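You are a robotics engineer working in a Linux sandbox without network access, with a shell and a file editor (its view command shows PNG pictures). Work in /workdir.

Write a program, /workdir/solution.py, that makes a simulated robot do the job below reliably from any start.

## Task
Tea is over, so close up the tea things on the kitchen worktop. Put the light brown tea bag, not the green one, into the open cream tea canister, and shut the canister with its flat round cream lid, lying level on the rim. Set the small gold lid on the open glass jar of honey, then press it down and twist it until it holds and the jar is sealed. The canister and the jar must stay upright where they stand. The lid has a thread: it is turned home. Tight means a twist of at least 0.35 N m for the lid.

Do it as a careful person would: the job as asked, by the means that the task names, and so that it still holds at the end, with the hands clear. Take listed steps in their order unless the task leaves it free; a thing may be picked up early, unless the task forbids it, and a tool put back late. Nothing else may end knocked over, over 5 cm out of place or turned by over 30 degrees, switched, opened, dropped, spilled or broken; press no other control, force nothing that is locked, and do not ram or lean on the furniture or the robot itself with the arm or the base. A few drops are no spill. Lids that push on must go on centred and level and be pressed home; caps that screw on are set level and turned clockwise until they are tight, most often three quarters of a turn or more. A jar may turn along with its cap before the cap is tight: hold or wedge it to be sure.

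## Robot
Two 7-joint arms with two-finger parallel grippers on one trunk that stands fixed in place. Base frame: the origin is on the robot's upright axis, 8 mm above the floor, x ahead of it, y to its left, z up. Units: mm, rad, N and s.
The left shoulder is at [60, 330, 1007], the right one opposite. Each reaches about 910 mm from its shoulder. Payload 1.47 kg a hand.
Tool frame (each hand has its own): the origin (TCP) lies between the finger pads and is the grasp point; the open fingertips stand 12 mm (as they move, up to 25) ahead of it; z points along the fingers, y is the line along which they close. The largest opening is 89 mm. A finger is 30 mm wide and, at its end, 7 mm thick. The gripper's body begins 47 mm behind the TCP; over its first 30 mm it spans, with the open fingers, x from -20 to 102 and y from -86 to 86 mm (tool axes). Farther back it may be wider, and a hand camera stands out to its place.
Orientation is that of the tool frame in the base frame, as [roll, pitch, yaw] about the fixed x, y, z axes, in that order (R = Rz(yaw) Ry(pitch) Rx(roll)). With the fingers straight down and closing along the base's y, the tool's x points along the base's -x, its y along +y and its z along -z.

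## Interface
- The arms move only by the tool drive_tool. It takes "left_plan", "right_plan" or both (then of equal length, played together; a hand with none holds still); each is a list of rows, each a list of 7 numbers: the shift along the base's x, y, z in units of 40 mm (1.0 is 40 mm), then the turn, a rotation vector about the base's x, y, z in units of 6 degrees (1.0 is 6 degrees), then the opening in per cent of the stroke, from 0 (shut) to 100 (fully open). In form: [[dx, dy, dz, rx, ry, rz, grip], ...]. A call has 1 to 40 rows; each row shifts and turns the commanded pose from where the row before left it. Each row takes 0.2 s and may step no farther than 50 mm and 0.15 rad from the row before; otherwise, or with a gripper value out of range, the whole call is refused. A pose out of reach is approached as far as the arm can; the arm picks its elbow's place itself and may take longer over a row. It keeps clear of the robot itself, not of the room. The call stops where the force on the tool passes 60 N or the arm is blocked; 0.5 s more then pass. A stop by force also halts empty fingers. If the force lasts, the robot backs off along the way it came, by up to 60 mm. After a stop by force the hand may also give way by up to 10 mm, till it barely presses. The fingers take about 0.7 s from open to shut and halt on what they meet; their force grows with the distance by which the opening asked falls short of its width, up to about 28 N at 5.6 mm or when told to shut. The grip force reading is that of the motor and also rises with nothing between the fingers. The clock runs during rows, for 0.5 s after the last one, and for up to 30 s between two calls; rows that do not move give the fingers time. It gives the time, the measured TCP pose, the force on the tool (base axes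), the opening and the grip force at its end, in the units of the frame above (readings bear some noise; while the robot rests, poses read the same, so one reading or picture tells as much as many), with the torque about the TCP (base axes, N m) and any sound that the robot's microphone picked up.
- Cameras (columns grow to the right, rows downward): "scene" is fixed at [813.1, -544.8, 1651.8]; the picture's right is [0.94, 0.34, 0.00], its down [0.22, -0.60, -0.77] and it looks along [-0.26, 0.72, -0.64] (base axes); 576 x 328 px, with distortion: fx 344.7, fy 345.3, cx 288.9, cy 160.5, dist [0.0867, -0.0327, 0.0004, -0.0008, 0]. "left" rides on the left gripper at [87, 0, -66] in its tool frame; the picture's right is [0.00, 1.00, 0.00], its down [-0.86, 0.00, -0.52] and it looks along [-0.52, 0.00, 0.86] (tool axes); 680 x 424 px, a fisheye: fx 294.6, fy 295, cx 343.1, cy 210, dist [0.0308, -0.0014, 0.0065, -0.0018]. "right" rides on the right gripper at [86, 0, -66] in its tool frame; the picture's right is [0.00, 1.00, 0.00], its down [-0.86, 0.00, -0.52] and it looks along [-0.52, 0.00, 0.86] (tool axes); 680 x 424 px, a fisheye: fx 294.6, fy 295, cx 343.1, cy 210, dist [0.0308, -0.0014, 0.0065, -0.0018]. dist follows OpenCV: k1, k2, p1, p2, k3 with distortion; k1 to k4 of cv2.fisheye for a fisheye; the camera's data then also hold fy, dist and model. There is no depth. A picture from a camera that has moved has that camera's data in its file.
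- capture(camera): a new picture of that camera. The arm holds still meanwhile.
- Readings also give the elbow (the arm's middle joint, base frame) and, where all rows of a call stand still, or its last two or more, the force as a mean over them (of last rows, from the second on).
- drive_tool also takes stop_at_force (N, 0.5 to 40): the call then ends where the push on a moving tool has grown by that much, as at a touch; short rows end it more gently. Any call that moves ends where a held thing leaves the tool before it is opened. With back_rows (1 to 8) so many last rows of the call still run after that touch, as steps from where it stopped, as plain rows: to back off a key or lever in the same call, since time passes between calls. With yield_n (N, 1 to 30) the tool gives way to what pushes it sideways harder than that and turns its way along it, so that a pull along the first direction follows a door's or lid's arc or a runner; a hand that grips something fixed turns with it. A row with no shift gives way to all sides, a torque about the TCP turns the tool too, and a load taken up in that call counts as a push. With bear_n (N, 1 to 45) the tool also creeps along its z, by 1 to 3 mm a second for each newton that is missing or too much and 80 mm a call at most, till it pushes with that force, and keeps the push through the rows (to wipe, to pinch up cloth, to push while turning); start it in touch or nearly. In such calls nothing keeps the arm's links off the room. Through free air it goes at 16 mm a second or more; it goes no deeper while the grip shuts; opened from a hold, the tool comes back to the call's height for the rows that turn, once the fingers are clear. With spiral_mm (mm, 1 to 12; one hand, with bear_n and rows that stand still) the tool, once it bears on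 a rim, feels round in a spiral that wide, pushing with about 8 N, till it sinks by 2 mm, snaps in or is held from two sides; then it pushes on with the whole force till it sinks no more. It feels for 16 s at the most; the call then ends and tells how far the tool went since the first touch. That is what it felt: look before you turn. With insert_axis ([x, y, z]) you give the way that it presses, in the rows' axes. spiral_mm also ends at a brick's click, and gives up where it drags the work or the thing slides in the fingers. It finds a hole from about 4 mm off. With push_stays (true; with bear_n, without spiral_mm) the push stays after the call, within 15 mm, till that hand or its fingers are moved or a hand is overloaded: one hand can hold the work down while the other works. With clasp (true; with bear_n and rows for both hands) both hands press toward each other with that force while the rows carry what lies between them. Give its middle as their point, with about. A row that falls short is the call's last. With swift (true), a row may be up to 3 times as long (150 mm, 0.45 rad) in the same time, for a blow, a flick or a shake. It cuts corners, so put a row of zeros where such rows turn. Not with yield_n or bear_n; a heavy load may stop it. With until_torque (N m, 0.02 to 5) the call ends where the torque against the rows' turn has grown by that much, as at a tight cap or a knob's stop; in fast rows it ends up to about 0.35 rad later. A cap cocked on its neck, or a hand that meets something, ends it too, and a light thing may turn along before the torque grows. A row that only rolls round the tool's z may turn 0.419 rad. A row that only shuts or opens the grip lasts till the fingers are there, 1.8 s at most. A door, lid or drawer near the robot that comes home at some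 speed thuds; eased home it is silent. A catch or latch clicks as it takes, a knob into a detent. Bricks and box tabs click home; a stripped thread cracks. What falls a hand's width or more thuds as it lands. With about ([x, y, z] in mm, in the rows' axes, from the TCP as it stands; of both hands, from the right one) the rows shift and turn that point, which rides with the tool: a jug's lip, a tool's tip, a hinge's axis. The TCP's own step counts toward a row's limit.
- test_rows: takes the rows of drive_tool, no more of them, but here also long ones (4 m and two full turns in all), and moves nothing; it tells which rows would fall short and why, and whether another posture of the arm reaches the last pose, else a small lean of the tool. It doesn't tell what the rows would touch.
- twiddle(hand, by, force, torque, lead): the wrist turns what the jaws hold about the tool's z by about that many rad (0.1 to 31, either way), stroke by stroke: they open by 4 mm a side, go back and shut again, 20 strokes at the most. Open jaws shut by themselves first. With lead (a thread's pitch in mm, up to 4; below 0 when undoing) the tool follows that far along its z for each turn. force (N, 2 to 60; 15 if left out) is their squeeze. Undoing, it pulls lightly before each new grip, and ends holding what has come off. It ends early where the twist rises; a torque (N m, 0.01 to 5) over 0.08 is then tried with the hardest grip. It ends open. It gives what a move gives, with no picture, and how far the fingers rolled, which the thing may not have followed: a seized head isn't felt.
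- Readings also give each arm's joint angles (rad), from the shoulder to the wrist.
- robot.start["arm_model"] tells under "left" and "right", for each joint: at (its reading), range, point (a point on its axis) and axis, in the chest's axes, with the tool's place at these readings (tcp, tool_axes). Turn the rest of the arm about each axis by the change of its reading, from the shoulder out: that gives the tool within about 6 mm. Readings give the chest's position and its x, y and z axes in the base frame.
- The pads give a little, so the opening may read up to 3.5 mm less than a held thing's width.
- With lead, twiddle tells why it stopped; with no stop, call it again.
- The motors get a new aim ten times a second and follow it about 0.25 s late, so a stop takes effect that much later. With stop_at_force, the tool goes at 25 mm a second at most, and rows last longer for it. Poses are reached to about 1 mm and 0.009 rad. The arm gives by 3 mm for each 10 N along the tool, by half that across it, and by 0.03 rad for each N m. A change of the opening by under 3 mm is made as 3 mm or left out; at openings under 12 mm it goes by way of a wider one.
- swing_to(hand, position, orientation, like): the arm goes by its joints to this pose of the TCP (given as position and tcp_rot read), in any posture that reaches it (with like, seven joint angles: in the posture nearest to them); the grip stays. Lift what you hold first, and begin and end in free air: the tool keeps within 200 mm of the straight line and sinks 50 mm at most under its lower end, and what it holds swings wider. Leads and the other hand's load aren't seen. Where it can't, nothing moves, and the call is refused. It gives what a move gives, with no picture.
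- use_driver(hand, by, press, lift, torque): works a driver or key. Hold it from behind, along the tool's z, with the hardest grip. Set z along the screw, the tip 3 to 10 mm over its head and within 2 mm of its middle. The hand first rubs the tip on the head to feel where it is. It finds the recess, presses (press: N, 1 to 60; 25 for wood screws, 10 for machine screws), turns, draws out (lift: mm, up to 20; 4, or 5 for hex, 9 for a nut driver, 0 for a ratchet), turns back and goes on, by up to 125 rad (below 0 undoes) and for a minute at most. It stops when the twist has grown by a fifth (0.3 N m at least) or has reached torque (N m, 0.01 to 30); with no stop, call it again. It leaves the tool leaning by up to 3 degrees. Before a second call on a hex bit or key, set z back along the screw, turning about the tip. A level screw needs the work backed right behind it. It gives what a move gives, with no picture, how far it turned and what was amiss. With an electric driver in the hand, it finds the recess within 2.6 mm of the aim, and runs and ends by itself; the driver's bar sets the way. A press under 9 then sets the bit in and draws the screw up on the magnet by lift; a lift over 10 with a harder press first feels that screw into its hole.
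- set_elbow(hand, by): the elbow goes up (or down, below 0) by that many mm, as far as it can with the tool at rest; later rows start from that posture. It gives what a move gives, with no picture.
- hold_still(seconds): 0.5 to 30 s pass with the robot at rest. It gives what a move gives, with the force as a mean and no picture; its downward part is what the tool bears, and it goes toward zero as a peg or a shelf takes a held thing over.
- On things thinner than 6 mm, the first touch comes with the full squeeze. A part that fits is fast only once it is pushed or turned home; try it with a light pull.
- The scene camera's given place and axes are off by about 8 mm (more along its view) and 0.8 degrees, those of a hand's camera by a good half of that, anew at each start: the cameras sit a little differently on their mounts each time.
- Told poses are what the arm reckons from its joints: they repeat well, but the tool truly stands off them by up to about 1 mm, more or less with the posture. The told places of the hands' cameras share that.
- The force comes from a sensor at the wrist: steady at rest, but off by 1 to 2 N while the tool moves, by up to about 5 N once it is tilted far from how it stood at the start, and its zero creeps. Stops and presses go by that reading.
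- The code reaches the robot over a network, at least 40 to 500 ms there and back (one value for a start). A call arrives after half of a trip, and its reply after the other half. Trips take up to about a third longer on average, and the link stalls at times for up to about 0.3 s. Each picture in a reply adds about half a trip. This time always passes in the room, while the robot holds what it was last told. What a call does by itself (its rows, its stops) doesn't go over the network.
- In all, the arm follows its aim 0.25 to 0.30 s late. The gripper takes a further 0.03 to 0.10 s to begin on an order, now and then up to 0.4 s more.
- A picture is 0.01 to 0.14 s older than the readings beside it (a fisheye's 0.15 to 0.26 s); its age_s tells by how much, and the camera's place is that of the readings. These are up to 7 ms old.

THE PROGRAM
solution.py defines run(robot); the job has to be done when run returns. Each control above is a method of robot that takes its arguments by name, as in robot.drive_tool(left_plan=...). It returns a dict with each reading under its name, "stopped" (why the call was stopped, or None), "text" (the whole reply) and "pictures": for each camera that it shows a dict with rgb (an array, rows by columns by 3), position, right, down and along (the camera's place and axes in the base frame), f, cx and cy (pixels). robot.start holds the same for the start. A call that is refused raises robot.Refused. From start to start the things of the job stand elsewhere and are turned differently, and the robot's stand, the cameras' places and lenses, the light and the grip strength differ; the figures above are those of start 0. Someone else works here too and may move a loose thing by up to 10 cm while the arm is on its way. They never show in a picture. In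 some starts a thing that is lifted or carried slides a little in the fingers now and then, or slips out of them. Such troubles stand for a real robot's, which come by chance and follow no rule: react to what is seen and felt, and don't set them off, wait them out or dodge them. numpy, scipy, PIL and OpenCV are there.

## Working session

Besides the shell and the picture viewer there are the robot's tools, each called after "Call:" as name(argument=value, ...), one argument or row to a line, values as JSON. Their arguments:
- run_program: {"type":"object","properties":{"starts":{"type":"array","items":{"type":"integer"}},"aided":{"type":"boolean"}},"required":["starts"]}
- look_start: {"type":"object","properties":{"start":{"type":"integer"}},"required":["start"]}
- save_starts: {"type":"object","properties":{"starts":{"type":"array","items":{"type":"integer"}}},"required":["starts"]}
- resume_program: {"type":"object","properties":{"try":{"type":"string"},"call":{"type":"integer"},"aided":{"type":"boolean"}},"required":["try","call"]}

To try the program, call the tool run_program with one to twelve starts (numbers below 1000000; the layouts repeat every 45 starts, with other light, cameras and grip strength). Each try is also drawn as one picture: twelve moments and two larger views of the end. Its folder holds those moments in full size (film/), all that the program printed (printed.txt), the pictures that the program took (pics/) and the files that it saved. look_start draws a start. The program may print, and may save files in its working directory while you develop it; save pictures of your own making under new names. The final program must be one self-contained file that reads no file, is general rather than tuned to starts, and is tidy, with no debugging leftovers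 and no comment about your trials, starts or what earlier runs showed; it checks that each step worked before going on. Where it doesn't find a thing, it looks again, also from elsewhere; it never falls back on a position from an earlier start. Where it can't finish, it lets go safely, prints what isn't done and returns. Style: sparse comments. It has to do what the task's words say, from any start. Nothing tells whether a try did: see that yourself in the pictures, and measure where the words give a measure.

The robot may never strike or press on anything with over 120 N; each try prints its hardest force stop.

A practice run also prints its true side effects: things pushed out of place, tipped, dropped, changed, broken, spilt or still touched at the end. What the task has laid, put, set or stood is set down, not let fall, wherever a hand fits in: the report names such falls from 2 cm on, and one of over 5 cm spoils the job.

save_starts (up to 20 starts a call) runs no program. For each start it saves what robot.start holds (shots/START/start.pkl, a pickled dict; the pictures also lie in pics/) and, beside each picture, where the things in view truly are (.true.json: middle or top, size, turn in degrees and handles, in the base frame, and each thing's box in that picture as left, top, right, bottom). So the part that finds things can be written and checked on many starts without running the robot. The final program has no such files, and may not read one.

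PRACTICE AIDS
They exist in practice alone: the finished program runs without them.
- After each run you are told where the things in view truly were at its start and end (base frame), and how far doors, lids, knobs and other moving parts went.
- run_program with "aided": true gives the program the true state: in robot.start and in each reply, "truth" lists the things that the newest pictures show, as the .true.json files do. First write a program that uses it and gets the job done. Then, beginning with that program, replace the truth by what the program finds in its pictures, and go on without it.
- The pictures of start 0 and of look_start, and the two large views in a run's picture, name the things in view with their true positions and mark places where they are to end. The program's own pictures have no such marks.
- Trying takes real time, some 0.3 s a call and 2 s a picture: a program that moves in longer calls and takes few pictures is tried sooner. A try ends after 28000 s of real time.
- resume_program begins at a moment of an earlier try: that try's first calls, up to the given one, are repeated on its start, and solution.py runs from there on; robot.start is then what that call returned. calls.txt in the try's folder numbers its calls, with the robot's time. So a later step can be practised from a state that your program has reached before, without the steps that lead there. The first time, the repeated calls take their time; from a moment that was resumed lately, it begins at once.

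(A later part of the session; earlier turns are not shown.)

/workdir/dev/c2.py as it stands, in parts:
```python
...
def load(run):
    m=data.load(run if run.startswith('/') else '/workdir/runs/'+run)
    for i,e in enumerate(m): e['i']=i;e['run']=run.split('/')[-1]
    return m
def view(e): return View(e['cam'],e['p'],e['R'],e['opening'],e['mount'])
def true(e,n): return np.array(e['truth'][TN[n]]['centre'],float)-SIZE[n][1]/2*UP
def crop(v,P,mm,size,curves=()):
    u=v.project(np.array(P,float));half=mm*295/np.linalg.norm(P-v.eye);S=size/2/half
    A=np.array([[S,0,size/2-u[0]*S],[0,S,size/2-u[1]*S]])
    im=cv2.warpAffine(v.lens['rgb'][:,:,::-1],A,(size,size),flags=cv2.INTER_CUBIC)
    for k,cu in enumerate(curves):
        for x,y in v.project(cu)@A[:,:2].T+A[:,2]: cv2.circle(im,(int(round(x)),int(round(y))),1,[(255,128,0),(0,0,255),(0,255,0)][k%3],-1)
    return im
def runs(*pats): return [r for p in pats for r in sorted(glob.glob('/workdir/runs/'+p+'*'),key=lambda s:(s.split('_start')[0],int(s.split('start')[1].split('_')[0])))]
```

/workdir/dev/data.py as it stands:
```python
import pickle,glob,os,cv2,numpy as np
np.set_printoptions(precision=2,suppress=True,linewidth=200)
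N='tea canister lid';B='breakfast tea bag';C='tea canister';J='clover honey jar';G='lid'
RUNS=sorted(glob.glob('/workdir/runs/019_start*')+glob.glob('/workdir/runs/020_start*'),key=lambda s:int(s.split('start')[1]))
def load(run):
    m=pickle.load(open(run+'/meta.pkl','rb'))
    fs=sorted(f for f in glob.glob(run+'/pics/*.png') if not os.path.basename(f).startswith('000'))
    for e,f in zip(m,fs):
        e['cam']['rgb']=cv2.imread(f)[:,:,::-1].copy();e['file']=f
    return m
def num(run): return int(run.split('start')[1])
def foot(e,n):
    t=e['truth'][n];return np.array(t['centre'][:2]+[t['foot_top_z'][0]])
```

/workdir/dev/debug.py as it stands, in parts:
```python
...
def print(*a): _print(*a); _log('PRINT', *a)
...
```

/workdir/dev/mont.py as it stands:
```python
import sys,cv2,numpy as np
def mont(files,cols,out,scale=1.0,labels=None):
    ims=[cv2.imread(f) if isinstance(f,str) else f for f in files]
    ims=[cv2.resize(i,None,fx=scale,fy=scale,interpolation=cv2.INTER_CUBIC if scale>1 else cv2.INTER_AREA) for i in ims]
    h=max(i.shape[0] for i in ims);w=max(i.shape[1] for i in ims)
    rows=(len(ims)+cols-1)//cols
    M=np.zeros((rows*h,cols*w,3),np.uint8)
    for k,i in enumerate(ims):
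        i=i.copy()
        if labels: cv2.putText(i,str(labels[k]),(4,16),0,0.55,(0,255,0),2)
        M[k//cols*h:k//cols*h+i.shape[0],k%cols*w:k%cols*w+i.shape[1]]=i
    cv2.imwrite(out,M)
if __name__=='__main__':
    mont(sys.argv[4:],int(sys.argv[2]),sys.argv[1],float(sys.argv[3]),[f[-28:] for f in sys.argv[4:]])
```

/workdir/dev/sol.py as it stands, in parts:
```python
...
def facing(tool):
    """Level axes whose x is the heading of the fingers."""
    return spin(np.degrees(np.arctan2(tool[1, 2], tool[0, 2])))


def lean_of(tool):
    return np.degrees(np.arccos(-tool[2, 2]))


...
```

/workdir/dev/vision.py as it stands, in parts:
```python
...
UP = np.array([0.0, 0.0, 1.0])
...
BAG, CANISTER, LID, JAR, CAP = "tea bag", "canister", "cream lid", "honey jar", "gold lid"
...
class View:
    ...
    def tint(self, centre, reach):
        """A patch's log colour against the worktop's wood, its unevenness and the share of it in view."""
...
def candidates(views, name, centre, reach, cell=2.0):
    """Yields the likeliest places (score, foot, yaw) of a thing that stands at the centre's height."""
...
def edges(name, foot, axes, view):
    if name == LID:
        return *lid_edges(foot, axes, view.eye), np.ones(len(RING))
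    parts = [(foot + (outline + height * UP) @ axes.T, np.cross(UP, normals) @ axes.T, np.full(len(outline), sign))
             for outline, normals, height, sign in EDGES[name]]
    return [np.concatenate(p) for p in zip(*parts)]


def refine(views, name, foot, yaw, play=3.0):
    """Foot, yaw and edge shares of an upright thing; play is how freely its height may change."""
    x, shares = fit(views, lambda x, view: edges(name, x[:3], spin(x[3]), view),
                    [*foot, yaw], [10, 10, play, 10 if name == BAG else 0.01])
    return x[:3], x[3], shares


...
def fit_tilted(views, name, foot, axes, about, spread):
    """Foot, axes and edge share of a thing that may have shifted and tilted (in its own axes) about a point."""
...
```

```bash
cd /workdir && sed -n 290,560p dev/job.py; cat dev/debug.py dev/build.sh dev/c2.py dev/summ.py dev/lg.py
```

```text
    def is_on(self, name, vessel, height):
        """Whether a lid is seen on its vessel."""
        seat = self.foot[vessel] + height * UP
        return self.note(self.views_of(self.arm_for(vessel), seat), name, seat, 24)

    def fingertips_on(self, arm, point):
        heading, lean = arm.heading(point), self.least_lean(arm, point + 30 * ahead(arm.heading(point)), 25)
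        return pinch_pose(point + 2 * ahead(heading), heading, lean, 0)

    def push_down(self, arm, tcp, tool, force):
        """Presses with shut fingers at a pose and returns how far above it they came to rest."""
        arm.move(tcp + 16 * UP, tool)
        free = arm.force
        if not arm.touch(26, 3):
            raise Trouble("the fingers found no lid to press")
        arm.press(force, free)
        height = arm.tcp[2] - tcp[2]
        arm.unload(free)
        arm.move(tcp + 16 * UP, tool)
        return height

    # ---- tea bag

    def put_in_tea_bag(self):
        arm = self.arm_for(BAG, CANISTER)
        if self.empty_hue is None:
            self.empty_hue = self.look_into_canister()
        self.pick(arm, BAG, 62, 38, lambda: self.yaw[BAG] + np.arange(-270, 181, 90), range(30, 61, 5))
        tilt = lean_of(arm.tool) - self.least_lean(arm, self.foot[CANISTER] + 135 * UP, 30)
        self.bring(arm, BAG, CANISTER, 0, 35, tilt)
        for height in range(-22, 30, 2):
            tcp, tool = self.over(arm, CANISTER, 0, height, tilt)
            if gap_to_tube(hand_spheres(tcp, tool, 49), self.foot[CANISTER], 49, 135, 44) > 5:
                break
        above = self.over(arm, CANISTER, 0, 30, tilt)
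        arm.move(*above)
        arm.drive(tcp - arm.tcp, step=3, stop_at_force=3)
        self.release(arm, 49)
        arm.move(*above, step=8)
        arm.jaws(70)

    def look_into_canister(self):
        self.find(self.arm_for(BAG, CANISTER), CANISTER)
        return floor_hue(self.views[CANISTER][-1], self.foot[CANISTER])

    def tea_bag_is_in(self):
        if self.empty_hue is None or np.ptp(np.percentile(self.look_into_canister() - self.empty_hue, (20, 92))) < 0.05:
            return False
        del self.foot[BAG]
        return True

    # ---- cream lid

    def lay_on_cream_lid(self):
        arm = self.arm_for(LID, CANISTER)
        self.pinch_lid(arm)
        self.bring(arm, LID, CANISTER, -3, 45, DIP)
        self.ease_on(arm, CANISTER, -3.5, 1.5, 3)
        arm.touch(8, 2)
        self.roll_off_rim(arm)

    def roll_off_rim(self, arm):
        """Tips the jaws as they open: the lower finger lies on the rim, and a plain pull would drag the canister."""
        (way, across, _), tool, opening = facing(arm.tool).T, arm.tool, arm.opening
        tip = arm.tcp - flange_pose(ZERO, tool, opening)[0]
        del self.taken_from[arm]
        for share in np.linspace(0, 1, 7)[1:]:
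            arm.grip = opening + share * (44 - opening)
            tipped = spin(share * (lean_of(tool) - 35), across) @ tool
            arm.move(*flange_pose(tip - share ** 2 * (3 * way + 2 * UP), tipped, arm.grip), rate=3)
        arm.drive(-25 * way, step=4)

    def cream_lid_is_on(self):
        return self.is_on(LID, CANISTER, LID_SEAT + 3)

    def press_cream_lid(self):
        arm = self.arm_for(CANISTER)
        if self.high_side is not None:
            self.nudge_cream_lid(arm)
        arm.jaws(0)
        tcp, tool = self.fingertips_on(arm, self.top_when_home(LID, CANISTER, LID_SEAT))
        arm.travel(tcp + 25 * UP, tool, self.crossing)
        self.push_down(arm, tcp, tool, 48)

    def nudge_cream_lid(self, arm):
        """Pushes a lid that hangs on the rim inward from its high side."""
        lid, way, self.high_side = self.foot[LID], self.high_side, None
        tcp, tool = self.fingertips_on(arm, lid * FLAT + 50 * way + (self.foot[CANISTER][2] + 140) * UP)
        while gap_to_tube(hand_spheres(tcp, tool, 0), lid, 49, 26) < 6:
            tcp = tcp + way
        arm.jaws(0)
        arm.travel(tcp, tool, self.crossing, step=10)
        arm.drive(-13 * way, step=1, stop_at_force=5)
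        arm.move(tcp, step=5)
        if not self.cream_lid_is_on():
            raise Trouble("the cream lid is no longer on the canister")

    def top_when_home(self, name, vessel, seat):
        return self.foot[name] * FLAT + (self.foot[vessel][2] + seat + SIZE[name][1]) * UP

    def feel_lid(self, name, vessel, seat, force):
        """How far a lid stands proud of its seat at three spots, and the directions of these from its middle."""
        arm, top = self.arm_for(vessel), self.top_when_home(name, vessel, seat)
        spots = np.array([ahead(arm.heading(top) + a) for a in (180, 60, -60)])
        tcp, tool = self.fingertips_on(arm, top)
        arm.jaws(0)
        arm.travel(tcp + 25 * UP, tool, self.crossing)
        return [self.push_down(arm, tcp + 0.55 * SIZE[name][0] * spot, tool, force) for spot in spots], spots

    def cream_lid_is_home(self):
        heights, spots = self.feel_lid(LID, CANISTER, LID_SEAT, 15)
        if np.ptp(heights) > 1.8:
            self.high_side = unit(heights @ spots)
        return np.ptp(heights) <= 1.8 and np.mean(heights) < 3

    # ---- gold lid

    def set_on_gold_lid(self):
        arm = self.arm_for(JAR, CAP)
        lean = self.least_lean(arm, self.find(arm, JAR) + 113 * UP, 15) + DIP
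        self.pick(arm, CAP, 70, 0, lambda: range(-150, 151, 10), range(min(lean, 64), 65, 4))
        self.bring(arm, CAP, JAR, -65, 25, 0)
        if abs(arm.opening - 57) > 4:
            raise Trouble("the gold lid sits badly in the fingers")
        self.ease_on(arm, JAR, 3.5, -5, 0)
        arm.touch(12, 5)
        if arm.tcp[2] > self.over(arm, JAR, 0, -5, 0)[0][2]:
            arm.drive(rest=2, bear_n=8, spiral_mm=4, insert_axis=[0, 0, -1])
        if arm.tcp[2] > self.over(arm, JAR, 0, -4.5, 0)[0][2]:
            raise Trouble("the gold lid does not go over the jar's neck")
        self.release(arm, 70)
        arm.move(arm.tcp + 30 * UP, step=8)

    def gold_lid_is_on(self):
        if not self.is_on(CAP, JAR, CAP_SEAT + 3):
            return False
        self.foot[JAR] = self.foot[CAP] * FLAT + self.foot[JAR] * UP
        return True

    def widest_stroke(self, arm, leans, fits):
        """The lean and the headings, from and to, of the longest clockwise stroke on the gold lid."""
        point, best = self.foot[JAR] + (CAP_SEAT + 3.5) * UP, (-99, None)
        own = arm.heading(point)
        for lean in leans:
            run = []
            for heading in own + np.arange(75, -76, -5):
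                pose = pinch_pose(point, heading, lean, 57)
                run = run[-14:] + [heading] if self.room(arm, pose, 68, [JAR, CAP]) > 10 and fits(pose) else []
                if len(run) > 4:
                    merit = run[0] - heading - 0.2 * abs(lean - 15) - 0.1 * abs((run[0] + heading) / 2 - own)
                    best = max(best, (merit, (lean, run[0], heading)), key=lambda b: b[0])
        return best

    def plan_hold(self, arm, other):
        """The other hand's pose on the jar and the stroke that stays clear of it; None if it cannot reach."""
        jar, best = self.foot[JAR], (-99, None)
        for turn, (height, lean) in product(range(-40, 41, 10), ((66, 73), (46, 69))):
            way, tool = ahead(other.heading(jar) + turn), attitude(other.heading(jar) + turn, lean)
            tcp = jar + height * UP - 10 * way
            approach = min(self.room(other, (tcp - d * way, tool), 89, [JAR, CAP]) for d in (25, 70))
            if other.slack(tcp, tool) > 2 and approach > 15:
                holder = hand_spheres(tcp, tool, 66)
                merit, stroke = self.widest_stroke(arm, range(5, 76, 10), lambda pose: all(
                    gap_between(hand_spheres(pose[0] + lift * UP, pose[1], 68), holder) > 7 for lift in (0, 25, 50)))
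                best = max(best, (merit - 0.2 * abs(turn), stroke and (tcp, tool, stroke)), key=lambda b: b[0])
        return best[1]

    def tighten_gold_lid(self):
        arm = self.arm_for(JAR)
        other = self.arms[arm is self.arms[0]]
        plan = self.plan_hold(arm, other)
        if plan is None:
            stroke = self.widest_stroke(arm, range(5, 66, 5), lambda pose: True)[1]
            if stroke is None:
                raise Trouble("there is no room to turn the gold lid")
            if not self.twist:
                self.screw(arm, stroke, RUN_DOWN)
            return self.screw(arm, stroke, BEAR_DOWN)
        tcp, tool, stroke = plan
        behind = tcp - 65 * facing(tool)[:, 0]
        self.withdraw(arm)
        other.grip = 89
        other.travel(behind, tool, self.crossing + 10, step=25)
        try:
            other.drive(tcp - other.tcp, step=5, stop_at_force=6)
            if abs(other.jaws(0) - 67) > 5:
                raise Trouble("the other hand missed the jar")
            self.screw(arm, stroke, TWO_HANDED)
        finally:
            arm.travel(*arm.lookout(), self.crossing + 40)
            other.jaws(89)
            other.move(behind, tool, step=15)

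    def screw(self, arm, stroke, manner):
        """Turns the gold lid stroke by stroke until it takes the twist aimed at, or the twist stops growing."""
        lean, start, end = stroke
        arm.grip, twists = manner.opening, []
        try:
            for turned in np.arange(0, manner.most_turn, start - end):
                if not turned or manner is BEAR_DOWN:
                    axis = self.sight_gold_lid(arm, start, lean) + manner.height * UP
                tcp, tool = pinch_pose(axis, start, lean, 57)
                arm.move(tcp, tool, exact=True, step=8)
                finished = self.make_stroke(arm, axis, min(start - end, manner.most_turn - turned), manner, twists)
                arm.move(arm.tcp * FLAT + tcp * UP, exact=True)
                if finished:
                    return
                arm.drive(turn=turn_between(arm.tool, tool) * UP, about=axis)
        finally:
            self.twist = max([self.twist, *twists])
            arm.jaws(manner.opening)
            arm.move(arm.tcp + 40 * UP, step=10)

    def sight_gold_lid(self, arm, heading, lean):
        """Hovers over the jar and returns where the gold lid's foot will be when it is home."""
        arm.travel(*pinch_pose(self.foot[JAR] + 145 * UP, heading, lean, 57), self.crossing + 40, step=25)
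        foot, _, shares = refine([arm.look()], CAP, self.foot[CAP], 0, 0.5)
        if shares[0] > 0.5 and apart(foot, self.foot[JAR]) < 8:
            self.foot[CAP], self.foot[JAR] = foot, foot * FLAT + self.foot[JAR] * UP
        return self.foot[JAR] + CAP_SEAT * UP

    def make_stroke(self, arm, axis, angle, manner, twists):
        """One clockwise stroke: briskly while the lid runs free, then in small steps whose twists are recorded."""
        tool, free, idle = arm.tool, arm.force, arm.twist(axis)
        if not (arm.touch(16, 4) if manner is BEAR_DOWN else abs(arm.jaws(0) - 57) < 4):
            raise Trouble("the fingers missed the gold lid")
        arm.press(manner.push, free)
        if manner is BEAR_DOWN or arm.drive(ZERO, -angle * UP, axis, rate=3, until_torque=min(manner.twist, 0.2)):
            arm.press(manner.push, arm.tool @ tool.T @ free)
            for _ in range(int((angle + turn_between(tool, arm.tool)[2]) / 1.5)):
                strain = arm.force - arm.tool @ tool.T @ free - manner.push * UP
                arm.drive((0.4 * strain).clip(-8, 8), -1.5 * UP, axis, rest=2)
                twists.append(arm.twist(axis) - idle)
                if turned_home(twists, manner.twist):
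                    break
        arm.unload(free)
        arm.jaws(manner.opening)
        return turned_home(twists, manner.twist)

    def jar_is_sealed(self):
        if not self.gold_lid_is_on() or self.twist < TIGHT:
            return False
        heights, _ = self.feel_lid(CAP, JAR, CAP_SEAT, 6)
        return np.ptp(heights) < 1.5 and np.mean(heights) < 3


def turned_home(twists, aim):
    """Whether the twist is high enough, or has stopped growing because something slips."""
    earlier = max(twists[:-14], default=0)
    return max(twists, default=0) >= aim or earlier > 0.2 and max(twists) < earlier + 0.01


def run(robot):
    job = Job(robot)
    steps = [("find the tea things", job.find_things, lambda: len(job.foot) == len(SIZE)),
             ("put the tea bag into the canister", job.put_in_tea_bag, job.tea_bag_is_in),
             ("lay the cream lid on the canister", job.lay_on_cream_lid, job.cream_lid_is_on),
             ("press the cream lid home", job.press_cream_lid, job.cream_lid_is_home),
             ("set the gold lid on the honey jar", job.set_on_gold_lid, job.gold_lid_is_on),
             ("screw the gold lid tight", job.tighten_gold_lid, job.jar_is_sealed)]
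    while steps and job.accomplish(*steps[0][1:]):
        del steps[0]
    job.let_go()
    if steps:
        print("Not done:", "; ".join(step[0] for step in steps))
    else:
        print(f"Done. The gold lid took a twist of {job.twist:.2f} N m.")


# ======== development hooks
import pickle, sys, traceback
np.set_printoptions(precision=1, suppress=True, linewidth=220)
_N = {BAG: 'breakfast tea bag', CANISTER: 'tea canister', LID: 'tea canister lid', JAR: 'clover honey jar', CAP: 'lid'}
_T, _L, _S = {}, [], []
def _log(*a): _L.append(' '.join(str(x) for x in a))
def _true(name):
    t = _T.get(_N[name])
    return np.array(t['centre']) - SIZE[name][1] / 2 * UP if t else np.full(3, np.nan)
def _where(): return '<'.join(f'{f.name}' for f in traceback.extract_stack()[::-1] if f.name[0] not in '_<' and f.filename == traceback.extract_stack()[-1].filename)[:48]
_drive, _run, _note, _still, _refine, _tilted, _chk = Arm.drive, run, Job.note, Job.still_there, refine, fit_tilted, Job.check_hold
def _d(self, *a, **k):
    p = self.tcp; r = _drive(self, *a, **k)
    _log(self.side[0], _where(), 'p', self.tcp, 'd', self.tcp - p, 'F', self.force, 'Tz %.2f' % self.torque[2], 'op', self.opening, 'q', self.q, r[28:70]); return r
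_read = Arm.read
def _r(self, reply): _read(self, reply); self.q = np.array(reply[self.side + '_joint angles'])
def _shot(self):
    r = self.robot.capture(camera=self.side)
    for t in r.get('truth', []): _T[t['name']] = t
    c = dict(r['pictures'][self.side]); c.pop('rgb')
    _S.append(dict(tag=_where(), side=self.side, p=self.tcp, R=self.tool, opening=self.opening, cam=c, truth=dict(_T), mount=self.mount, foot=dict(_J[0].foot)))
    _log('SHOT', len(_S) - 1, *[f"{n}:{_T[_N[n]]['centre']}/{_T[_N[n]]['yaw']}/{_T[_N[n]]['tilt']}" for n in _N if _N[n] in _T])
    return r['pictures'][self.side], self.tcp, self.tool, self.opening
def _n(self, views, name, *a):
    r = _note(self, views, name, *a); _log('NOTE', name, r, self.foot.get(name), 'err', self.foot[name] - _true(name) if r else ''); return r
def _ref(*a):
    r = _refine(*a); _last[:] = r[2]; return r
def _til(*a):
    r = _tilted(*a); _last.append(r[2]); return r
def _s(self, name, view):
    r = _still(self, name, view); _log('STILL', name, r, ['%.2f' % s for s in _last], 'err', self.foot[name] - _true(name)); return r
def _c(self, arm, name, view):
    _last.clear(); h = self.held; _chk(self, arm, name, view); r = self.held; ax = arm.tool @ r[1]
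    _log('HELD', name, r[0], 'from', h[0], 'share %.2f' % max(_last), 'tilt %.1f' % np.degrees(np.arcsin(-ax[2, 0])), _T.get(_N[name], {}).get('tilt'), 'err', (arm.tcp + arm.tool @ r[0] + SIZE[name][1] / 2 * (ax[:, 2] - UP) - _true(name)) @ facing(arm.tool))
def _wrap(name, show):
    f = getattr(Job, name)
    def g(self, *a):
        r = f(self, *a); _log('CALL', name, show(self, a, r)); return r
    setattr(Job, name, g)
_wrap('feel_lid', lambda s, a, r: np.array(r[0]))
_wrap('plan_hold', lambda s, a, r: r and (r[0] - s.foot[JAR], np.array(r[2]), a[0].side))
_wrap('look_into_canister', lambda s, a, r: s.empty_hue is not None and '%.3f' % np.ptp(np.percentile(r - s.empty_hue, (20, 92))))
_wrap('release', lambda s, a, r: [(a[0].tcp - s.over(a[0], v, 0, 0, 0)[0]) @ facing(a[0].tool) for v in (JAR,) if apart(a[0].tcp, s.foot[v]) < 50])
for _k in 'tea_bag_is_in cream_lid_is_on cream_lid_is_home gold_lid_is_on jar_is_sealed'.split(): _wrap(_k, lambda s, a, r: r)
_wrap('make_stroke', lambda s, a, r: f'{r} push {a[3].push} ' + ' '.join('%.0f' % (100 * x) for x in a[4]))
_wrap('sight_gold_lid', lambda s, a, r: r - _true(JAR))
_init, _J, _last = Job.__init__, [], []
def _in(self, robot): _init(self, robot); _J[:] = [self]
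Arm.drive, Arm.read, Arm.shot, Job.note, Job.still_there, refine, fit_tilted, Job.check_hold, Job.__init__ = _d, _r, _shot, _n, _s, _ref, _til, _c, _in
_print = print
def print(*a): _print(*a); _log('PRINT', *a)
def run(robot):
    try:
        _run(robot)
    except Exception:
        print(traceback.format_exc()[-900:])
    finally:
        open('log.txt', 'w').write('\n'.join(_L)); pickle.dump(_S, open('meta.pkl', 'wb'))
    for a in _J[0].arms:
        a.move(a.shoulder + [400, 0, 250], attitude(0, 30)); a.move(a.shoulder + [280, 0, 250], attitude(0, -15))
cd /workdir/dev; if [ "$1" = final ]; then cat vision.py motion.py job.py > ../solution.py; else cat vision.py motion.py job.py debug.py $1 > ../solution.py; fi; cat vision.py motion.py job.py > sol.py; python3 -c "import sol"
cd /workdir; python3 -c "import solution" && echo built; python3 -m pyflakes dev/sol.py 2>/dev/null
import sys,pickle,glob,cv2,numpy as np
import data
from sol import *
from mont import mont
np.set_printoptions(precision=2,suppress=True,linewidth=200)
TN={BAG:data.B,CANISTER:data.C,LID:data.N,JAR:data.J,CAP:data.G}
def load(run):
    m=data.load(run if run.startswith('/') else '/workdir/runs/'+run)
    for i,e in enumerate(m): e['i']=i;e['run']=run.split('/')[-1]
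    return m
def view(e): return View(e['cam'],e['p'],e['R'],e['opening'],e['mount'])
def true(e,n): return np.array(e['truth'][TN[n]]['centre'],float)-SIZE[n][1]/2*UP
def crop(v,P,mm,size,curves=()):
    u=v.project(np.array(P,float));half=mm*295/np.linalg.norm(P-v.eye);S=size/2/half
    A=np.array([[S,0,size/2-u[0]*S],[0,S,size/2-u[1]*S]])
    im=cv2.warpAffine(v.lens['rgb'][:,:,::-1],A,(size,size),flags=cv2.INTER_CUBIC)
    for k,cu in enumerate(curves):
        for x,y in v.project(cu)@A[:,:2].T+A[:,2]: cv2.circle(im,(int(round(x)),int(round(y))),1,[(255,128,0),(0,0,255),(0,255,0)][k%3],-1)
    return im
def runs(*pats): return [r for p in pats for r in sorted(glob.glob('/workdir/runs/'+p+'*'),key=lambda s:(s.split('_start')[0],int(s.split('start')[1].split('_')[0])))]
import sys,re,glob,numpy as np
# one line per event for every start of a run
for r in sorted(glob.glob(f'/workdir/runs/{sys.argv[1]}_start*'),key=lambda s:int(s.split('start')[1])):
    L=open(r+'/log.txt').read().split('\n');out=[];first={};cur={};prev={}
    def P(n): return np.array(eval(cur[n].split('/')[0]))
    def A(n,k=1): return float(cur[n].split('/')[k])
    f=lambda v:'('+','.join('%.0f'%x for x in v)+')'
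    for i,l in enumerate(L):
        try:
            if l.startswith('SHOT'):
                cur=dict(re.findall(r'([a-z][a-z ]+):(\[[^]]*\]/\S+)',l))
                for n in cur: first.setdefault(n,(P(n),A(n)))
            elif l.startswith('CALL look_into') and 'False' not in l: out.append('hue '+l.split()[-1])
            elif l.startswith('CALL cream_lid_is_on'): out.append('lid '+l.split()[-1][0]);out[-1]+=f" rel{f(P('cream lid')-P('canister'))}t{A('cream lid',2):.0f} can{f((P('canister')-first['canister'][0])[:2])}"
            elif l.startswith('CALL gold_lid_is_on'): out.append('cap '+l.split()[-1][0]);out[-1]+=f" rel{f(P('gold lid')-P('honey jar'))}t{A('gold lid',2):.0f} y{(A('gold lid')-A('honey jar'))%360:.0f} jar{f((P('honey jar')-first['honey jar'][0])[:2])}{(A('honey jar')-first['honey jar'][1]+180)%360-180:.0f}"
            elif l.startswith('CALL feel'): out.append(re.sub(r'\s+',' ',l[14:]))
            elif l.startswith('CALL plan'): out.append('plan '+re.sub(r'array|\s','',l[15:]))
            elif l.startswith('CALL make_stroke'):
                w=l.split();s='s'+w[4]+(':'+' '.join(w[5:][-(int(sys.argv[2]) if len(sys.argv)>2 else 8):]) if w[5:] else '');out.append(s)
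            elif l.startswith('PRINT'): out.append(f'[{i}]'+l[6:70])
            elif re.match(r'(STILL|NOTE) .* False',l): out.append(f'[{i}]'+l[0]+'!'+l.split(' False')[0].split()[-1])
            elif l.startswith('HELD'):
                e=np.array(l.split('err')[1].strip(' []').split(),float);s=float(l.split('share')[1].split()[0]);t=l.split('tilt')[1].split()[:2]
                if np.abs(e).max()>2.2 or s<.6 or abs(abs(float(t[0]))-float(t[1]))>2: out.append(f'[{i}]H {l[5:13]} s{s} t{t[0]}/{t[1]} e{f(e)}')
        except (KeyError,ValueError): pass
    try: out.append(f"END lid{f(P('cream lid')-P('canister'))}t{A('cream lid',2):.0f} can{f((P('canister')-first['canister'][0])[:2])}")
    except KeyError: pass
    print(r.split('start')[1]+':',' | '.join(out).replace('s8 | ','s').replace('s12 | ','r'))
import sys,re
# usage: lg.py run pattern [things]  -- prints the log lines whose call chain matches, with shots between them
run,pat=sys.argv[1],sys.argv[2]
L=open(f'/workdir/runs/{run}/log.txt').read().split('\n')
idx=[i for i,l in enumerate(L) if re.search(pat,l)]
a,b=idx[0]-int(sys.argv[3]) if len(sys.argv)>3 else idx[0],idx[-1]+(int(sys.argv[4]) if len(sys.argv)>4 else 0)
last={}
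for i,l in enumerate(L):
    if l.startswith('SHOT'):
        d=dict(re.findall(r'([a-z][a-z ]+):(\[[^]]*\]/\S+)',l))
        l='SHOT '+l.split()[1]+' '+' '.join(f'{k}:{v}' for k,v in d.items() if last.get(k)!=v).replace('.0','').replace(', ',',');last=d
    if a<=i<=b:
        l=re.sub(r' q \[[^]]*\]','',l);l=re.sub(r'^([lr] \w+(<\w+)?)\S*',r'\1',l);l=re.sub(r'\s+',' ',l).replace('[ ','[').replace(' ]',']').replace('): the force on the tool changed by as muc','TOUCH')
        print(i,l)
```

```bash
cd /workdir && python3 dev/summ.py 024 4 | cut -c1-1500; ls runs | tail -30; cat runs/024_start2/printed.txt | tail -30
```

```text
1: [16]N!lid | [20]N!lid | [24]N!lid | [28]N!lid | [32]N!lid | hue 0.107 | [91]S!lid | lid T rel(1,0,77)t3 can(1,-1) | [0.8 1. 1. ] | [213]H gold lid s0.77 t-0.3/6 e(2,0,-9) | cap T rel(0,0,56)t0 y166 jar(0,0)-1 | plan None | rrrrs54:29 27 25 29 | cap T rel(0,0,53)t0 y255 jar(-2,-2)-42 | plan None | s54:31 28 29 30 | cap T rel(0,0,53)t0 y256 jar(-1,-9)-75 | plan None | s54:26 29 27 26 | cap T rel(0,0,53)t0 y256 jar(-4,-14)-133 | [-0.1 -0.1 -0.1] | [500]Done. The gold lid took a twist of 0.36 N m. | END lid(0,0,73)t0 can(1,4)
2: hue 0.163 | lid T rel(2,-1,76)t5 can(4,0) | [-0.1 -0.2 -0.5] | [225]N!lid | cap F rel(0,0,56)t0 y91 jar(-4,0)1 | [232]N!jar | [237]N!jar | [241]N!jar | [245]N!jar | [249]N!jar | [253]N!jar | [257]N!jar | [261]N!jar | [265]N!jar | [269]N!jar | [273]N!jar | [277]Trouble: cannot find the honey jar | [282]N!lid | cap F rel(0,0,56)t0 y91 jar(-4,0)1 | [289]N!jar | [294]N!jar | [298]N!jar | [302]N!jar | [306]N!jar | [310]N!jar | [314]N!jar | [318]N!jar | [322]N!jar | [326]N!jar | [330]N!jar | [334]Trouble: cannot find the honey jar | [339]N!lid | cap F rel(0,0,56)t0 y91 jar(-4,0)1 | [346]N!jar | [351]N!jar | [355]N!jar | [359]N!jar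 | [363]N!jar | [367]N!jar | [371]N!jar | [375]N!jar | [379]N!jar | [383]N!jar | [387]N!jar | [391]Trouble: cannot find the honey jar | [396]N!lid | cap F rel(0,0,56)t0 y91 jar(-4,0)1 | [399]Not done: set the gold lid on the honey jar; screw the gold lid  | END lid(0,0,73)t0 can(8,1)
6: hue 0.192 | [82]Trouble: the cream lid slipped out of the fingers | [88]N!lid | lid F rel(-112,148,-55)t0 can(1,0) | [98]S!lid | lid T rel(-5,1,78)t10 can(9,-2) | [8.3 3.4 3.1] | lid T rel(0,-1,76)t4 can(11,-1) | [0.4 0.4 0.5] | cap T rel(0,0,55)t0 y51 jar(-2,0)-3 | plan (([-8.6,5.1,46.]),([15.,-5.8,-55.8]),'right') | ssssss8:36 65 | cap T rel(0,0,52)t0 y141 jar(-2,-2)-6 | [0.1 0.2 0.3] | [446]Done. The gold lid took a twist of 0.65 N m. | END lid(1,0,72)t0 can(11,-1)
7: [35]S!bag | hue 0.122 | [87]S!lid | lid T rel(1,-1,77)t5 can(3,1) | [0.7 0.6 0.5] | [216]S!lid | [230]S!lid | [247]S!lid | [263]S!lid | [264]Trouble: cannot get at the gold lid | [271]N!lid | cap F rel(78,-188,-49)t0 y63 jar(0,0)0 | [293]S!lid | [310]S!lid | [325]S!lid | [339]S!lid | [340]Trouble: cannot get at the gold lid | [347]N!lid | cap F rel(78,-188,-49)t0 y63 jar(0,0)0 | cap T rel(0,0,55)t0 y76 jar(-1,-2)-1 | plan (([-3.2,-9.5,66.]),([65.,-44.7,-99.7]),'left') | sssss8:29 28 38 45 | s8:38 45 28 54 | cap T rel(0,0,52)t0 y166 jar(1,-3)-6 | [-0.6 -0.6 -0.4] | [533]Done. The gold lid took a twist of 0.54 N m. | END lid(0,0,72)t0 can(3,0)
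21: hue 0.188 | lid T rel(2,0,77)t4 can(1,-2) | [ 0.1 0.2 -0.1] | [194]H gold lid s0.97 t8.6/0 e(1,1,-1) | [210]Trouble: the gold lid does not go over the jar's neck | [229]N!lid | cap F rel(-80,-192,-49)t0 y82 jar(-3,-2)-1 | [258]H gold lid s0.98 t-5.4/0 e(1,0,-1) | cap T rel(0,0,56)t0 y99 jar(-6,-3)-1 | plan (([-6.4,7.7,66.]),([75.,78.,58.]),'right') | ssssssssssssss8:53 | cap T rel(0,0,53)t0 y189 jar(-5,-2)0 | [0.3 0.2 0.2] | [495]Done. The gold lid took a twist of 0.53 N m. | END lid(1,0,73)t0 can(3,0)
31: [37]S!bag | hue 0.176 | lid T rel(2,-1,77)t4 can(2,-1) | [0.6 0.9 0.8] | [211]S!lid | [237]H gold lid s0.93 t3.3/0 e(0,0,0) | cap T rel(0,0,56)t0 y116 jar(-1,-1)0 | plan None | rrs12:-24 -28 -26 -31 | s12:-26 -27 -21 -34 | s12:-26 -27 -21 -34 | s12:-27 -21 -34 -7 | s54:-5 -4 -3 2 | [467]Trouble: the right arm does not reach | cap T rel(0,0,53)t0 y224 jar(13,3)-28 | plan None | s54:-2 3 -5 -9 | s54:-1 3 2 7 | s54:-4 -8 1 -0 | s54:-6 -14 -17 -22 | s54:-6 -7 -11 -9 | s54:-1 -6 -7 -12 | s54:-6 -7 -13 -16 | [884]Trouble: the fingers missed the gold lid | cap T rel(0,0,53)t0 y218 jar(59,-12)-109 | plan None | [895]Trouble: there is no room to turn the gold lid | cap T rel(0,0,53)t0 y218 jar(59,-12)-109 | plan None | [906]Trouble: there is no room to turn the gold lid | cap T rel(0,0,53)t0 y218 jar(59,-12)-109 | [916]Not done: screw the gold lid tight | END lid(1,0,73)t0 can(3,-2)
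020_start17
020_start19
020_start23
020_start27
020_start31
020_start33
020_start34
020_start37
020_start40
020_start44
021_start0
021_start19
021_start2
021_start6
022_start1
022_start2
022_start31
022_start6
023_start1
023_start2
023_start21
023_start31
023_start6
023_start7
024_start1
024_start2
024_start21
024_start31
024_start6
024_start7
Trouble: cannot find the honey jar
Trouble: cannot find the honey jar
Trouble: cannot find the honey jar
Not done: set the gold lid on the honey jar; screw the gold lid tight
```

```bash
cd /workdir/dev && cat > t.py <<'EOF'
from c2 import *
ims=[]
for run,tagp in (('024_start2','is_on<gold'),('024_start7','reach_for<pick<set_on')):
    m=load(run)
    es=[e for e in m if tagp in e['tag']]
    for e in es[:4]:
        v=view(e);P=true(e,CAP)
        ims.append(crop(v,P+15*UP,60,300,[edges(CAP,P,np.eye(3),v)[0]]))
        print(run,e['i'],e['tag'],v.tint(P+15*UP,15),refine([v],CAP,P,0,0.5)[2],[(round(s,2),f-P) for s,f,y in candidates([v],CAP,P,24)][:1])
cv2.imwrite('/workdir/dev/o.png',np.vstack([np.hstack(ims[:4]),np.hstack(ims[4:])]))
EOF
python3 t.py
```

```text
024_start2 30 look<views_of<is_on<gold_lid_is_on<g<guarded<acc (array([0.3 , 0.45, 0.41], dtype=float32), np.float32(0.009472103), np.float32(1.0)) [0.79] [(np.float64(0.89), array([-1., -1.,  0.]))]
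024_start2 31 look<views_of<is_on<gold_lid_is_on<g<guarded<acc (array([0.25, 0.42, 0.48], dtype=float32), np.float32(0.15223938), np.float32(1.0)) [0.77] [(np.float64(0.78), array([1., 1., 0.]))]
024_start2 46 look<views_of<is_on<gold_lid_is_on<g<guarded<acc (array([0.3 , 0.44, 0.41], dtype=float32), np.float32(0.011665472), np.float32(1.0)) [0.83] [(np.float64(0.89), array([1., 1., 0.]))]
024_start2 47 look<views_of<is_on<gold_lid_is_on<g<guarded<acc (array([0.27, 0.43, 0.49], dtype=float32), np.float32(0.13024753), np.float32(1.0)) [0.83] [(np.float64(0.81), array([1., 1., 0.]))]
024_start7 33 look<views_of<find<reach_for<pick<set_on_gold_li (array([0.28, 0.43, 0.61], dtype=float32), np.float32(0.013551055), np.float32(1.0)) [1.] [(np.float64(0.76), array([1., 1., 0.]))]
024_start7 34 look<views_of<find<reach_for<pick<set_on_gold_li (array([0.28, 0.4 , 0.55], dtype=float32), np.float32(0.017178193), np.float32(1.0)) [0.89] [(np.float64(0.71), array([ 1., -1.,  0.]))]
024_start7 35 look<reach_for<pick<set_on_gold_lid<guarded<acco (array([0.12, 0.21, 0.15], dtype=float32), np.float32(0.075385384), np.float32(1.0)) [0.97] [(np.float64(0.73), array([-1., -1.,  0.]))]
024_start7 36 look<reach_for<pick<set_on_gold_lid<guarded<acco (array([-0.05,  0.02, -0.1 ], dtype=float32), np.float32(0.16728982), np.float32(1.0)) [0.64] []
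```

View /workdir/dev/o.png

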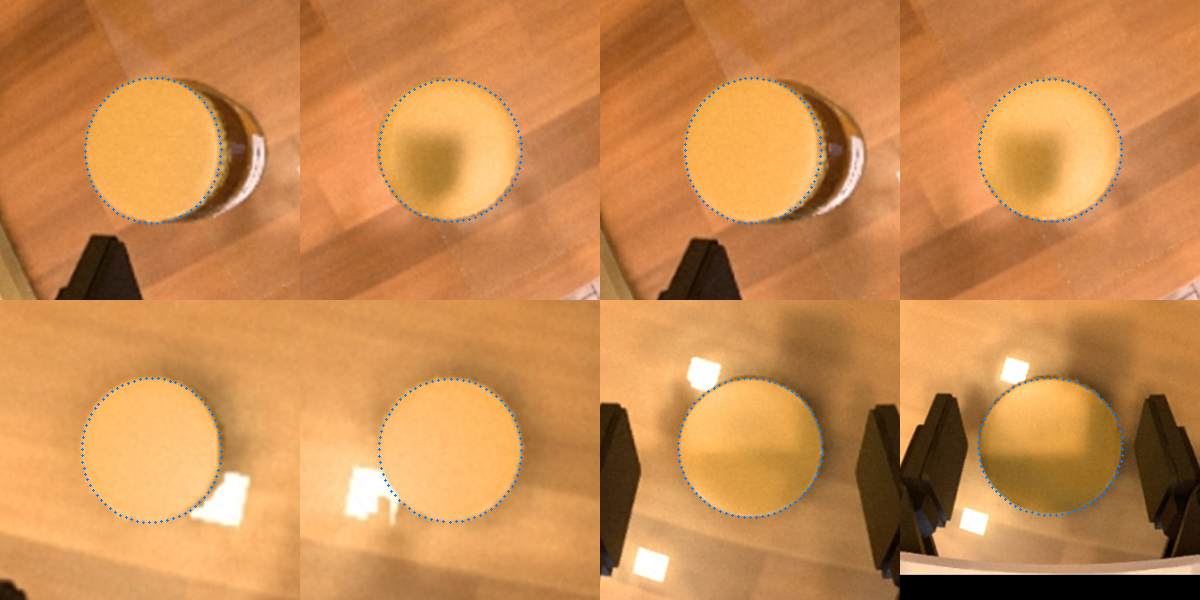

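```bash
cd /workdir && grep -h "STILL gold" runs/02[24]_start*/log.txt | cut -c1-150
```

```text
STILL gold lid True ['1.00', '0.88', '0.92'] err [-0.  -0.3 -0.9]
STILL gold lid True ['1.00', '0.86', '0.77'] err [-0.1 -0.2 -0.6]
STILL gold lid True ['1.00', '0.86', '0.99'] err [ 0.2  0.4 -0.2]
STILL gold lid False ['1.00', '0.88', '0.46'] err [ 0.2  0.4 -0.2]
STILL gold lid True ['1.00', '0.86', '0.93'] err [ 0.   0.4 -0.9]
STILL gold lid True ['1.00', '0.85', '0.76'] err [-0.   0.6 -0.6]
STILL gold lid True ['0.95', '0.53', '0.88'] err [ 0.6  0.3 -3.1]
STILL gold lid True ['0.96', '0.40', '0.97'] err [ 1.  -0.2 -1.4]
STILL gold lid True ['1.00', '0.88', '0.96'] err [ 0.1 -0.6 -0.3]
STILL gold lid True ['1.00', '0.85', '0.53'] err [ 0.1 -0.5 -0.3]
STILL gold lid True ['0.97', '0.94', '0.87'] err [ 0.7 -0.7  0.3]
STILL gold lid True ['0.97', '0.94', '0.52'] err [ 0.6 -0.5  0.6]
STILL gold lid True ['0.96', '1.00', '0.99'] err [ 0.3 -0.1 -0.8]
STILL gold lid True ['0.96', '1.00', '0.87'] err [ 0.3  0.2 -1.3]
STILL gold lid True ['0.96', '1.00', '1.00'] err [-0.2  0.  -0.4]
STILL gold lid True ['0.94', '1.00', '0.88'] err [-0.1  0.  -0.8]
STILL gold lid True ['0.98', '0.35', '0.53'] err [ 0.9  1.6 -7.9]
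STILL gold lid False ['0.98', '0.28', '0.43'] err [ 0.9  1.6 -7.9]
STILL gold lid True ['0.94', '1.00', '0.93'] err [ 0.6  0.1 -3. ]
STILL gold lid True ['0.94', '1.00', '0.92'] err [ 1.   0.2 -1.6]
STILL gold lid True ['0.90', '1.00', '1.00'] err [ 0.6 -0.9 -0.8]
STILL gold lid True ['0.88', '1.00', '0.65'] err [ 0.5 -1.  -1.1]
STILL gold lid True ['0.99', '0.89', '0.85'] err [ 0.3  0.3 -0.1]
STILL gold lid False ['0.99', '0.88', '0.38'] err [ 0.3  0.3 -0.1]
STILL gold lid True ['0.96', '0.89', '0.90'] err [ 0.4 -0.1 -0.3]
STILL gold lid False ['0.98', '0.86', '0.30'] err [ 0.4 -0.1 -0.3]
STILL gold lid True ['0.97', '0.84', '0.88'] err [ 0.3  0.1 -0.7]
STILL gold lid False ['0.97', '0.81', '0.42'] err [ 0.3  0.1 -0.7]
STILL gold lid True ['0.97', '0.90', '0.75'] err [ 0.6 -0.  -0.1]
STILL gold lid False ['0.99', '0.89', '0.47'] err [ 0.6 -0.  -0.1]
STILL gold lid True ['1.00', '0.89', '0.93'] err [ 0.2  0.1 -0.5]
STILL gold lid False ['0.99', '0.88', '0.43'] err [ 0.2  0.1 -0.5]
STILL gold lid True ['0.99', '0.81', '0.74'] err [0.5 0.4 0.9]
STILL gold lid False ['0.99', '0.75', '0.47'] err [0.5 0.4 0.9]
STILL gold lid True ['0.97', '0.88', '0.75'] err [ 0.4 -0.4  0. ]
STILL gold lid False ['0.97', '0.89', '0.45'] err [ 0.4 -0.4  0. ]
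STILL gold lid True ['0.98', '0.49', '0.62'] err [ 0.7 -0.3  1.1]
STILL gold lid False ['0.98', '0.63', '0.43'] err [ 0.7 -0.3  1.1]
STILL gold lid True ['0.99', '0.88', '0.88'] err [ 0.4  0.3 -0.1]
STILL gold lid True ['0.99', '0.85', '0.50'] err [0.5 0.2 0.9]
```

```bash
cd /workdir/dev && ls ../runs/024_start1 && cat data.py && cat > t.py <<'EOF'
from c2 import *
import os,collections
for r in runs('0'):
    if not os.path.exists(r+'/meta.pkl'): continue
    m=pickle.load(open(r+'/meta.pkl','rb'))
    try:
        n=sum(1 for e in m if e.get('mount') is not None and 53<e['opening']<60 and np.linalg.norm(true(e,CAP)-e['p'])<50)
    except Exception as ex: n=-1
    if n>0: print(r.split('/')[-1],n,end='; ')
EOF
python3 t.py; echo; sed -n 1,115p exp_jar2.py | tail -60 | cut -c1-200
```

```text
calls.txt
film
film.png
log.txt
meta.pkl
pics
printed.txt
solution.py
import pickle,glob,os,cv2,numpy as np
np.set_printoptions(precision=2,suppress=True,linewidth=200)
N='tea canister lid';B='breakfast tea bag';C='tea canister';J='clover honey jar';G='lid'
RUNS=sorted(glob.glob('/workdir/runs/019_start*')+glob.glob('/workdir/runs/020_start*'),key=lambda s:int(s.split('start')[1]))
def load(run):
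    m=pickle.load(open(run+'/meta.pkl','rb'))
    fs=sorted(f for f in glob.glob(run+'/pics/*.png') if not os.path.basename(f).startswith('000'))
    for e,f in zip(m,fs):
        e['cam']['rgb']=cv2.imread(f)[:,:,::-1].copy();e['file']=f
    return m
def num(run): return int(run.split('start')[1])
def foot(e,n):
    t=e['truth'][n];return np.array(t['centre'][:2]+[t['foot_top_z'][0]])
021_start0 1; 021_start2 1; 021_start6 1; 021_start19 1; 022_start1 2; 022_start31 1; 024_start1 1; 024_start2 1; 024_start6 1; 024_start7 1; 024_start21 2; 024_start31 1; 
    for t in r['truth']:
        TR[t['name']]=t
        if t['name'] in names: print('   TRUTH',t['name'],t['centre'],'yaw',t['yaw'],'tilt',t['tilt'],t['foot_top_z'])
def foot(n): return np.array(TR[n]['centre'][:2]+[TR[n]['foot_top_z'][0]])
def run(robot):
    L=Arm(robot,'left');R=Arm(robot,'right');tr(robot.start);Arm.quiet=True
    h=R.heading(foot(J))-10
    r=R.swing(R.shoulder+rot(UP,h)@[500,0,190],attitude(h,45))
    L.swing(L.shoulder+[500,0,190],attitude(0,45))
    see=lambda *n:tr(robot.capture(camera='right'),*n)
    see()
    def rep(tag):
        see();print(tag,'cap',foot(G)-foot(J),TR[G]['tilt'],TR[G]['yaw'],'jar',foot(J)[:2],TR[J]['yaw'],TR[J]['tilt'],'err',R.p-R.cp,'F',R.F,'Tz',R.T[2],R.opening,(R.r['stopped'] or '')[28:60])
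    pv=np.array([-13,0,tip(57)])
    def gp(c,h):
        A=attitude(h,lean);return c-A@pv,A
    hj=R.heading(foot(J))
    for lean in range(10,80,3):
        if R.slack(*gp(foot(J)+UP*125,hj+35))>8:break
    print('lean',lean)
    for k in range(3):
        cap=foot(G);h=R.heading(cap)
        def gap(h):
            v=rot(UP,h).T@(foot(J)-cap);return np.hypot(max(0,abs(v[1])-80),max(0,abs(v[0]+20)-50))-34
        h=max(h+np.arange(-40,61,10),key=lambda x:min(gap(x),10)-abs(x-h)*.01+min(0,R.slack(*gp(cap+UP*130,x))))
        R.move(*gp(cap+UP*130,h),68)
        R.move(*gp(cap+UP*25,h),step=15)
        see()
        if np.linalg.norm(foot(G)-cap)<2:break
    R.move(*gp(cap+UP*4,h),step=5)
    R.move(mm=0,wait=3)
    R.move(R.cp+UP*130,step=20)
    for k in range(3):
        jar=foot(J)+UP*113;h=R.heading(jar)
        R.move(*gp(jar+UP*14,h+35),step=20)
        see()
        if np.linalg.norm(foot(J)+UP*113-jar)<2:break
    hl=L.heading(jar);A=attitude(hl,75);d=rot(UP,hl)[:,0];g=foot(J)+UP*42-d*10
    L.move(g-d*70+UP*80,A,89);L.move(g-d*70,step=15,stop_at_force=8);L.move(g,step=10,stop_at_force=5);L.move(mm=0,wait=3)
    print('hold',L.p-L.cp,L.opening,L.F,L.q,L.r['stopped']);rep('held')
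    e=(foot(J)-foot(G)+R.p-R.cp)*[1,1,0]
    R.move(R.cp+e+[1.5,2,0])
    R.move(R.cp-UP*28,step=1,stop_at_force=4);rep('touch')
    r=R.move(wait=3,bear_n=8,spiral_mm=5,insert_axis=[0,0,-1]);rep('spiral');R.log()
    R.sync();R.move(wait=3);rep('still')
    for k in range(9):
        c=R.cp+R.cR@pv
        r=R.move(*gp(c,h-25),pivot=pv,until_torque=.5,turn=.06)
        rep('turn')
        if r['stopped']: R.move(wait=3);rep('rest')
        c=R.cp+R.cR@pv;c[2]=(R.p+R.R@pv)[2]
        R.move(c-R.cR@pv)
        R.move(mm=68)
        if r['stopped']:break
        R.move(*gp(c,h+35),pivot=pv)
        R.move(mm=0,wait=1)
        R.move(R.cp-UP*3,step=2,wait=2)
    R.move(R.p+UP*40,step=5)
    L.move(mm=89);L.move(g-d*70)
    rep('end')
```

```bash
cd /workdir/dev && cat > t.py <<'EOF'
from c2 import *
import os,sol
ims=[]
for r in runs('021','022','024'):
    if not os.path.exists(r+'/meta.pkl'): continue
    for e in load(r):
        if e.get('mount') is None or not(53<e['opening']<60 and np.linalg.norm(true(e,CAP)-e['p'])<50): continue
        v=view(e);P=true(e,CAP);ax=facing(e['R']);out=[]
        for spread in ((2,.2,.08,.1,.3),(2,.2,1,.1,.3),(2,.2,3,.1,.05)):
            f,a,s=fit_tilted([v],CAP,P+ax@(1.5,0,-2),ax,P+8*UP,spread)
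            out.append(f"{(f-P)@ax} t{np.degrees(np.arcsin(-a[2,0])):.1f} s{s:.2f}")
        print(e['run'],'lean %.0f'%lean_of(e['R']),e['truth']['lid']['tilt'],(P-e['p'])@e['R'],*out)
        ims.append(crop(v,P+15*UP,45,280,[edges(CAP,P,np.eye(3),v)[0][::2]]))
ims+=[ims[0]*0]*(-len(ims)%5)
cv2.imwrite('o.png',np.vstack([np.hstack(ims[i:i+5]) for i in range(0,len(ims),5)]))
EOF
python3 t.py | sed 's/  */ /g'
```

```text
021_start0 lean 32 0 [-15.86 -1.05 21.32] [-0.31 -0.23 -2.01] t-0.1 s0.84 [-0.48 -0.24 -2.5 ] t-0.1 s0.88 [-0.55 -0.24 -2.7 ] t-0.0 s0.84
021_start2 lean 28 0 [-15.37 -0.14 22.4 ] [-0.2 -0.15 -2. ] t-0.1 s0.96 [-0.22 -0.15 -2.06] t-0.1 s0.96 [-0.26 -0.15 -2.12] t-0.0 s0.96
021_start6 lean 20 0 [-11.16 -1.28 23.49] [-0.42 -0.35 -2. ] t-0.0 s0.71 [ 3.11 -0.1 0.41] t0.2 s0.38 [ 5.01 -0.14 4.25] t0.0 s0.62
021_start19 lean 20 0 [-11.15 -0.47 23.4 ] [-0.13 -0.2 -2. ] t-0.0 s0.98 [ 2.46 -0.16 0.54] t0.2 s0.71 [ 4.72 -0.11 3.71] t0.0 s0.65
022_start1 lean 24 4 [-13.06 0.09 17.72] [ 3.67 -0.03 -2. ] t0.0 s0.51 [ 3.7 -0.02 -1.67] t0.1 s0.54 [ 4.46 -0.01 0.71] t0.0 s0.73
022_start1 lean 24 2 [-13.88 0.17 20.64] [-0.39 0.15 -2.01] t-0.1 s1.00 [-0.59 0.16 -2.68] t-0.1 s1.00 [-0.68 0.16 -2.89] t-0.0 s1.00
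022_start31 lean 64 0 [-16.43 -0.36 19.76] [ 0.31 -0.04 -1.99] t-0.1 s0.96 [ 0.23 -0.08 -1.76] t-0.0 s0.92 [ 0.21 -0.07 -1.72] t-0.0 s0.92
024_start1 lean 24 6 [-14.19 0.44 12.82] [ 3.75 -0.03 -2. ] t0.0 s0.74 [ 3.6 -0.03 -2.42] t0.0 s0.71 [ 2.64 -0.04 -5.69] t0.0 s0.76
024_start2 lean 36 0 [-17.9 -0.71 21.47] [ 0.65 0.11 -1.99] t0.0 s0.58 [ 1.07 -0.16 -0.26] t0.1 s0.88 [ 1.18 -0.21 0.19] t0.0 s0.93
024_start6 lean 24 2 [-13.61 -0.78 20.08] [ 0.12 -0.08 -2.01] t-0.2 s0.51 [ 2.4 -0.22 -0.4 ] t0.1 s0.73 [ 3.58 -0.14 1.18] t0.0 s0.77
024_start7 lean 35 0 [-15.98 -0.66 21.41] [-0.32 0.06 -1.99] t0.1 s0.83 [ 0.63 -0.1 -0.1 ] t0.1 s0.91 [ 0.99 -0.13 0.58] t0.0 s0.91
024_start21 lean 44 0 [-15.75 0.75 21.06] [ 0.75 0.23 -2. ] t0.0 s0.97 [ 0.74 0.24 -2.08] t0.0 s0.97 [ 0.74 0.24 -2.11] t0.0 s0.97
024_start21 lean 44 0 [-16.63 0.3 20.63] [ 1.2 0.03 -1.99] t0.0 s0.96 [ 1.22 0.03 -1.83] t0.0 s0.94 [ 1.22 0.03 -1.79] t0.0 s0.94
024_start31 lean 64 0 [-17.81 0. 20.11] [ 0.69 0.14 -1.97] t-0.2 s0.87 [ 0.41 0.12 -1.15] t-0.0 s0.93 [ 0.37 0.1 -1.03] t0.0 s0.94
```

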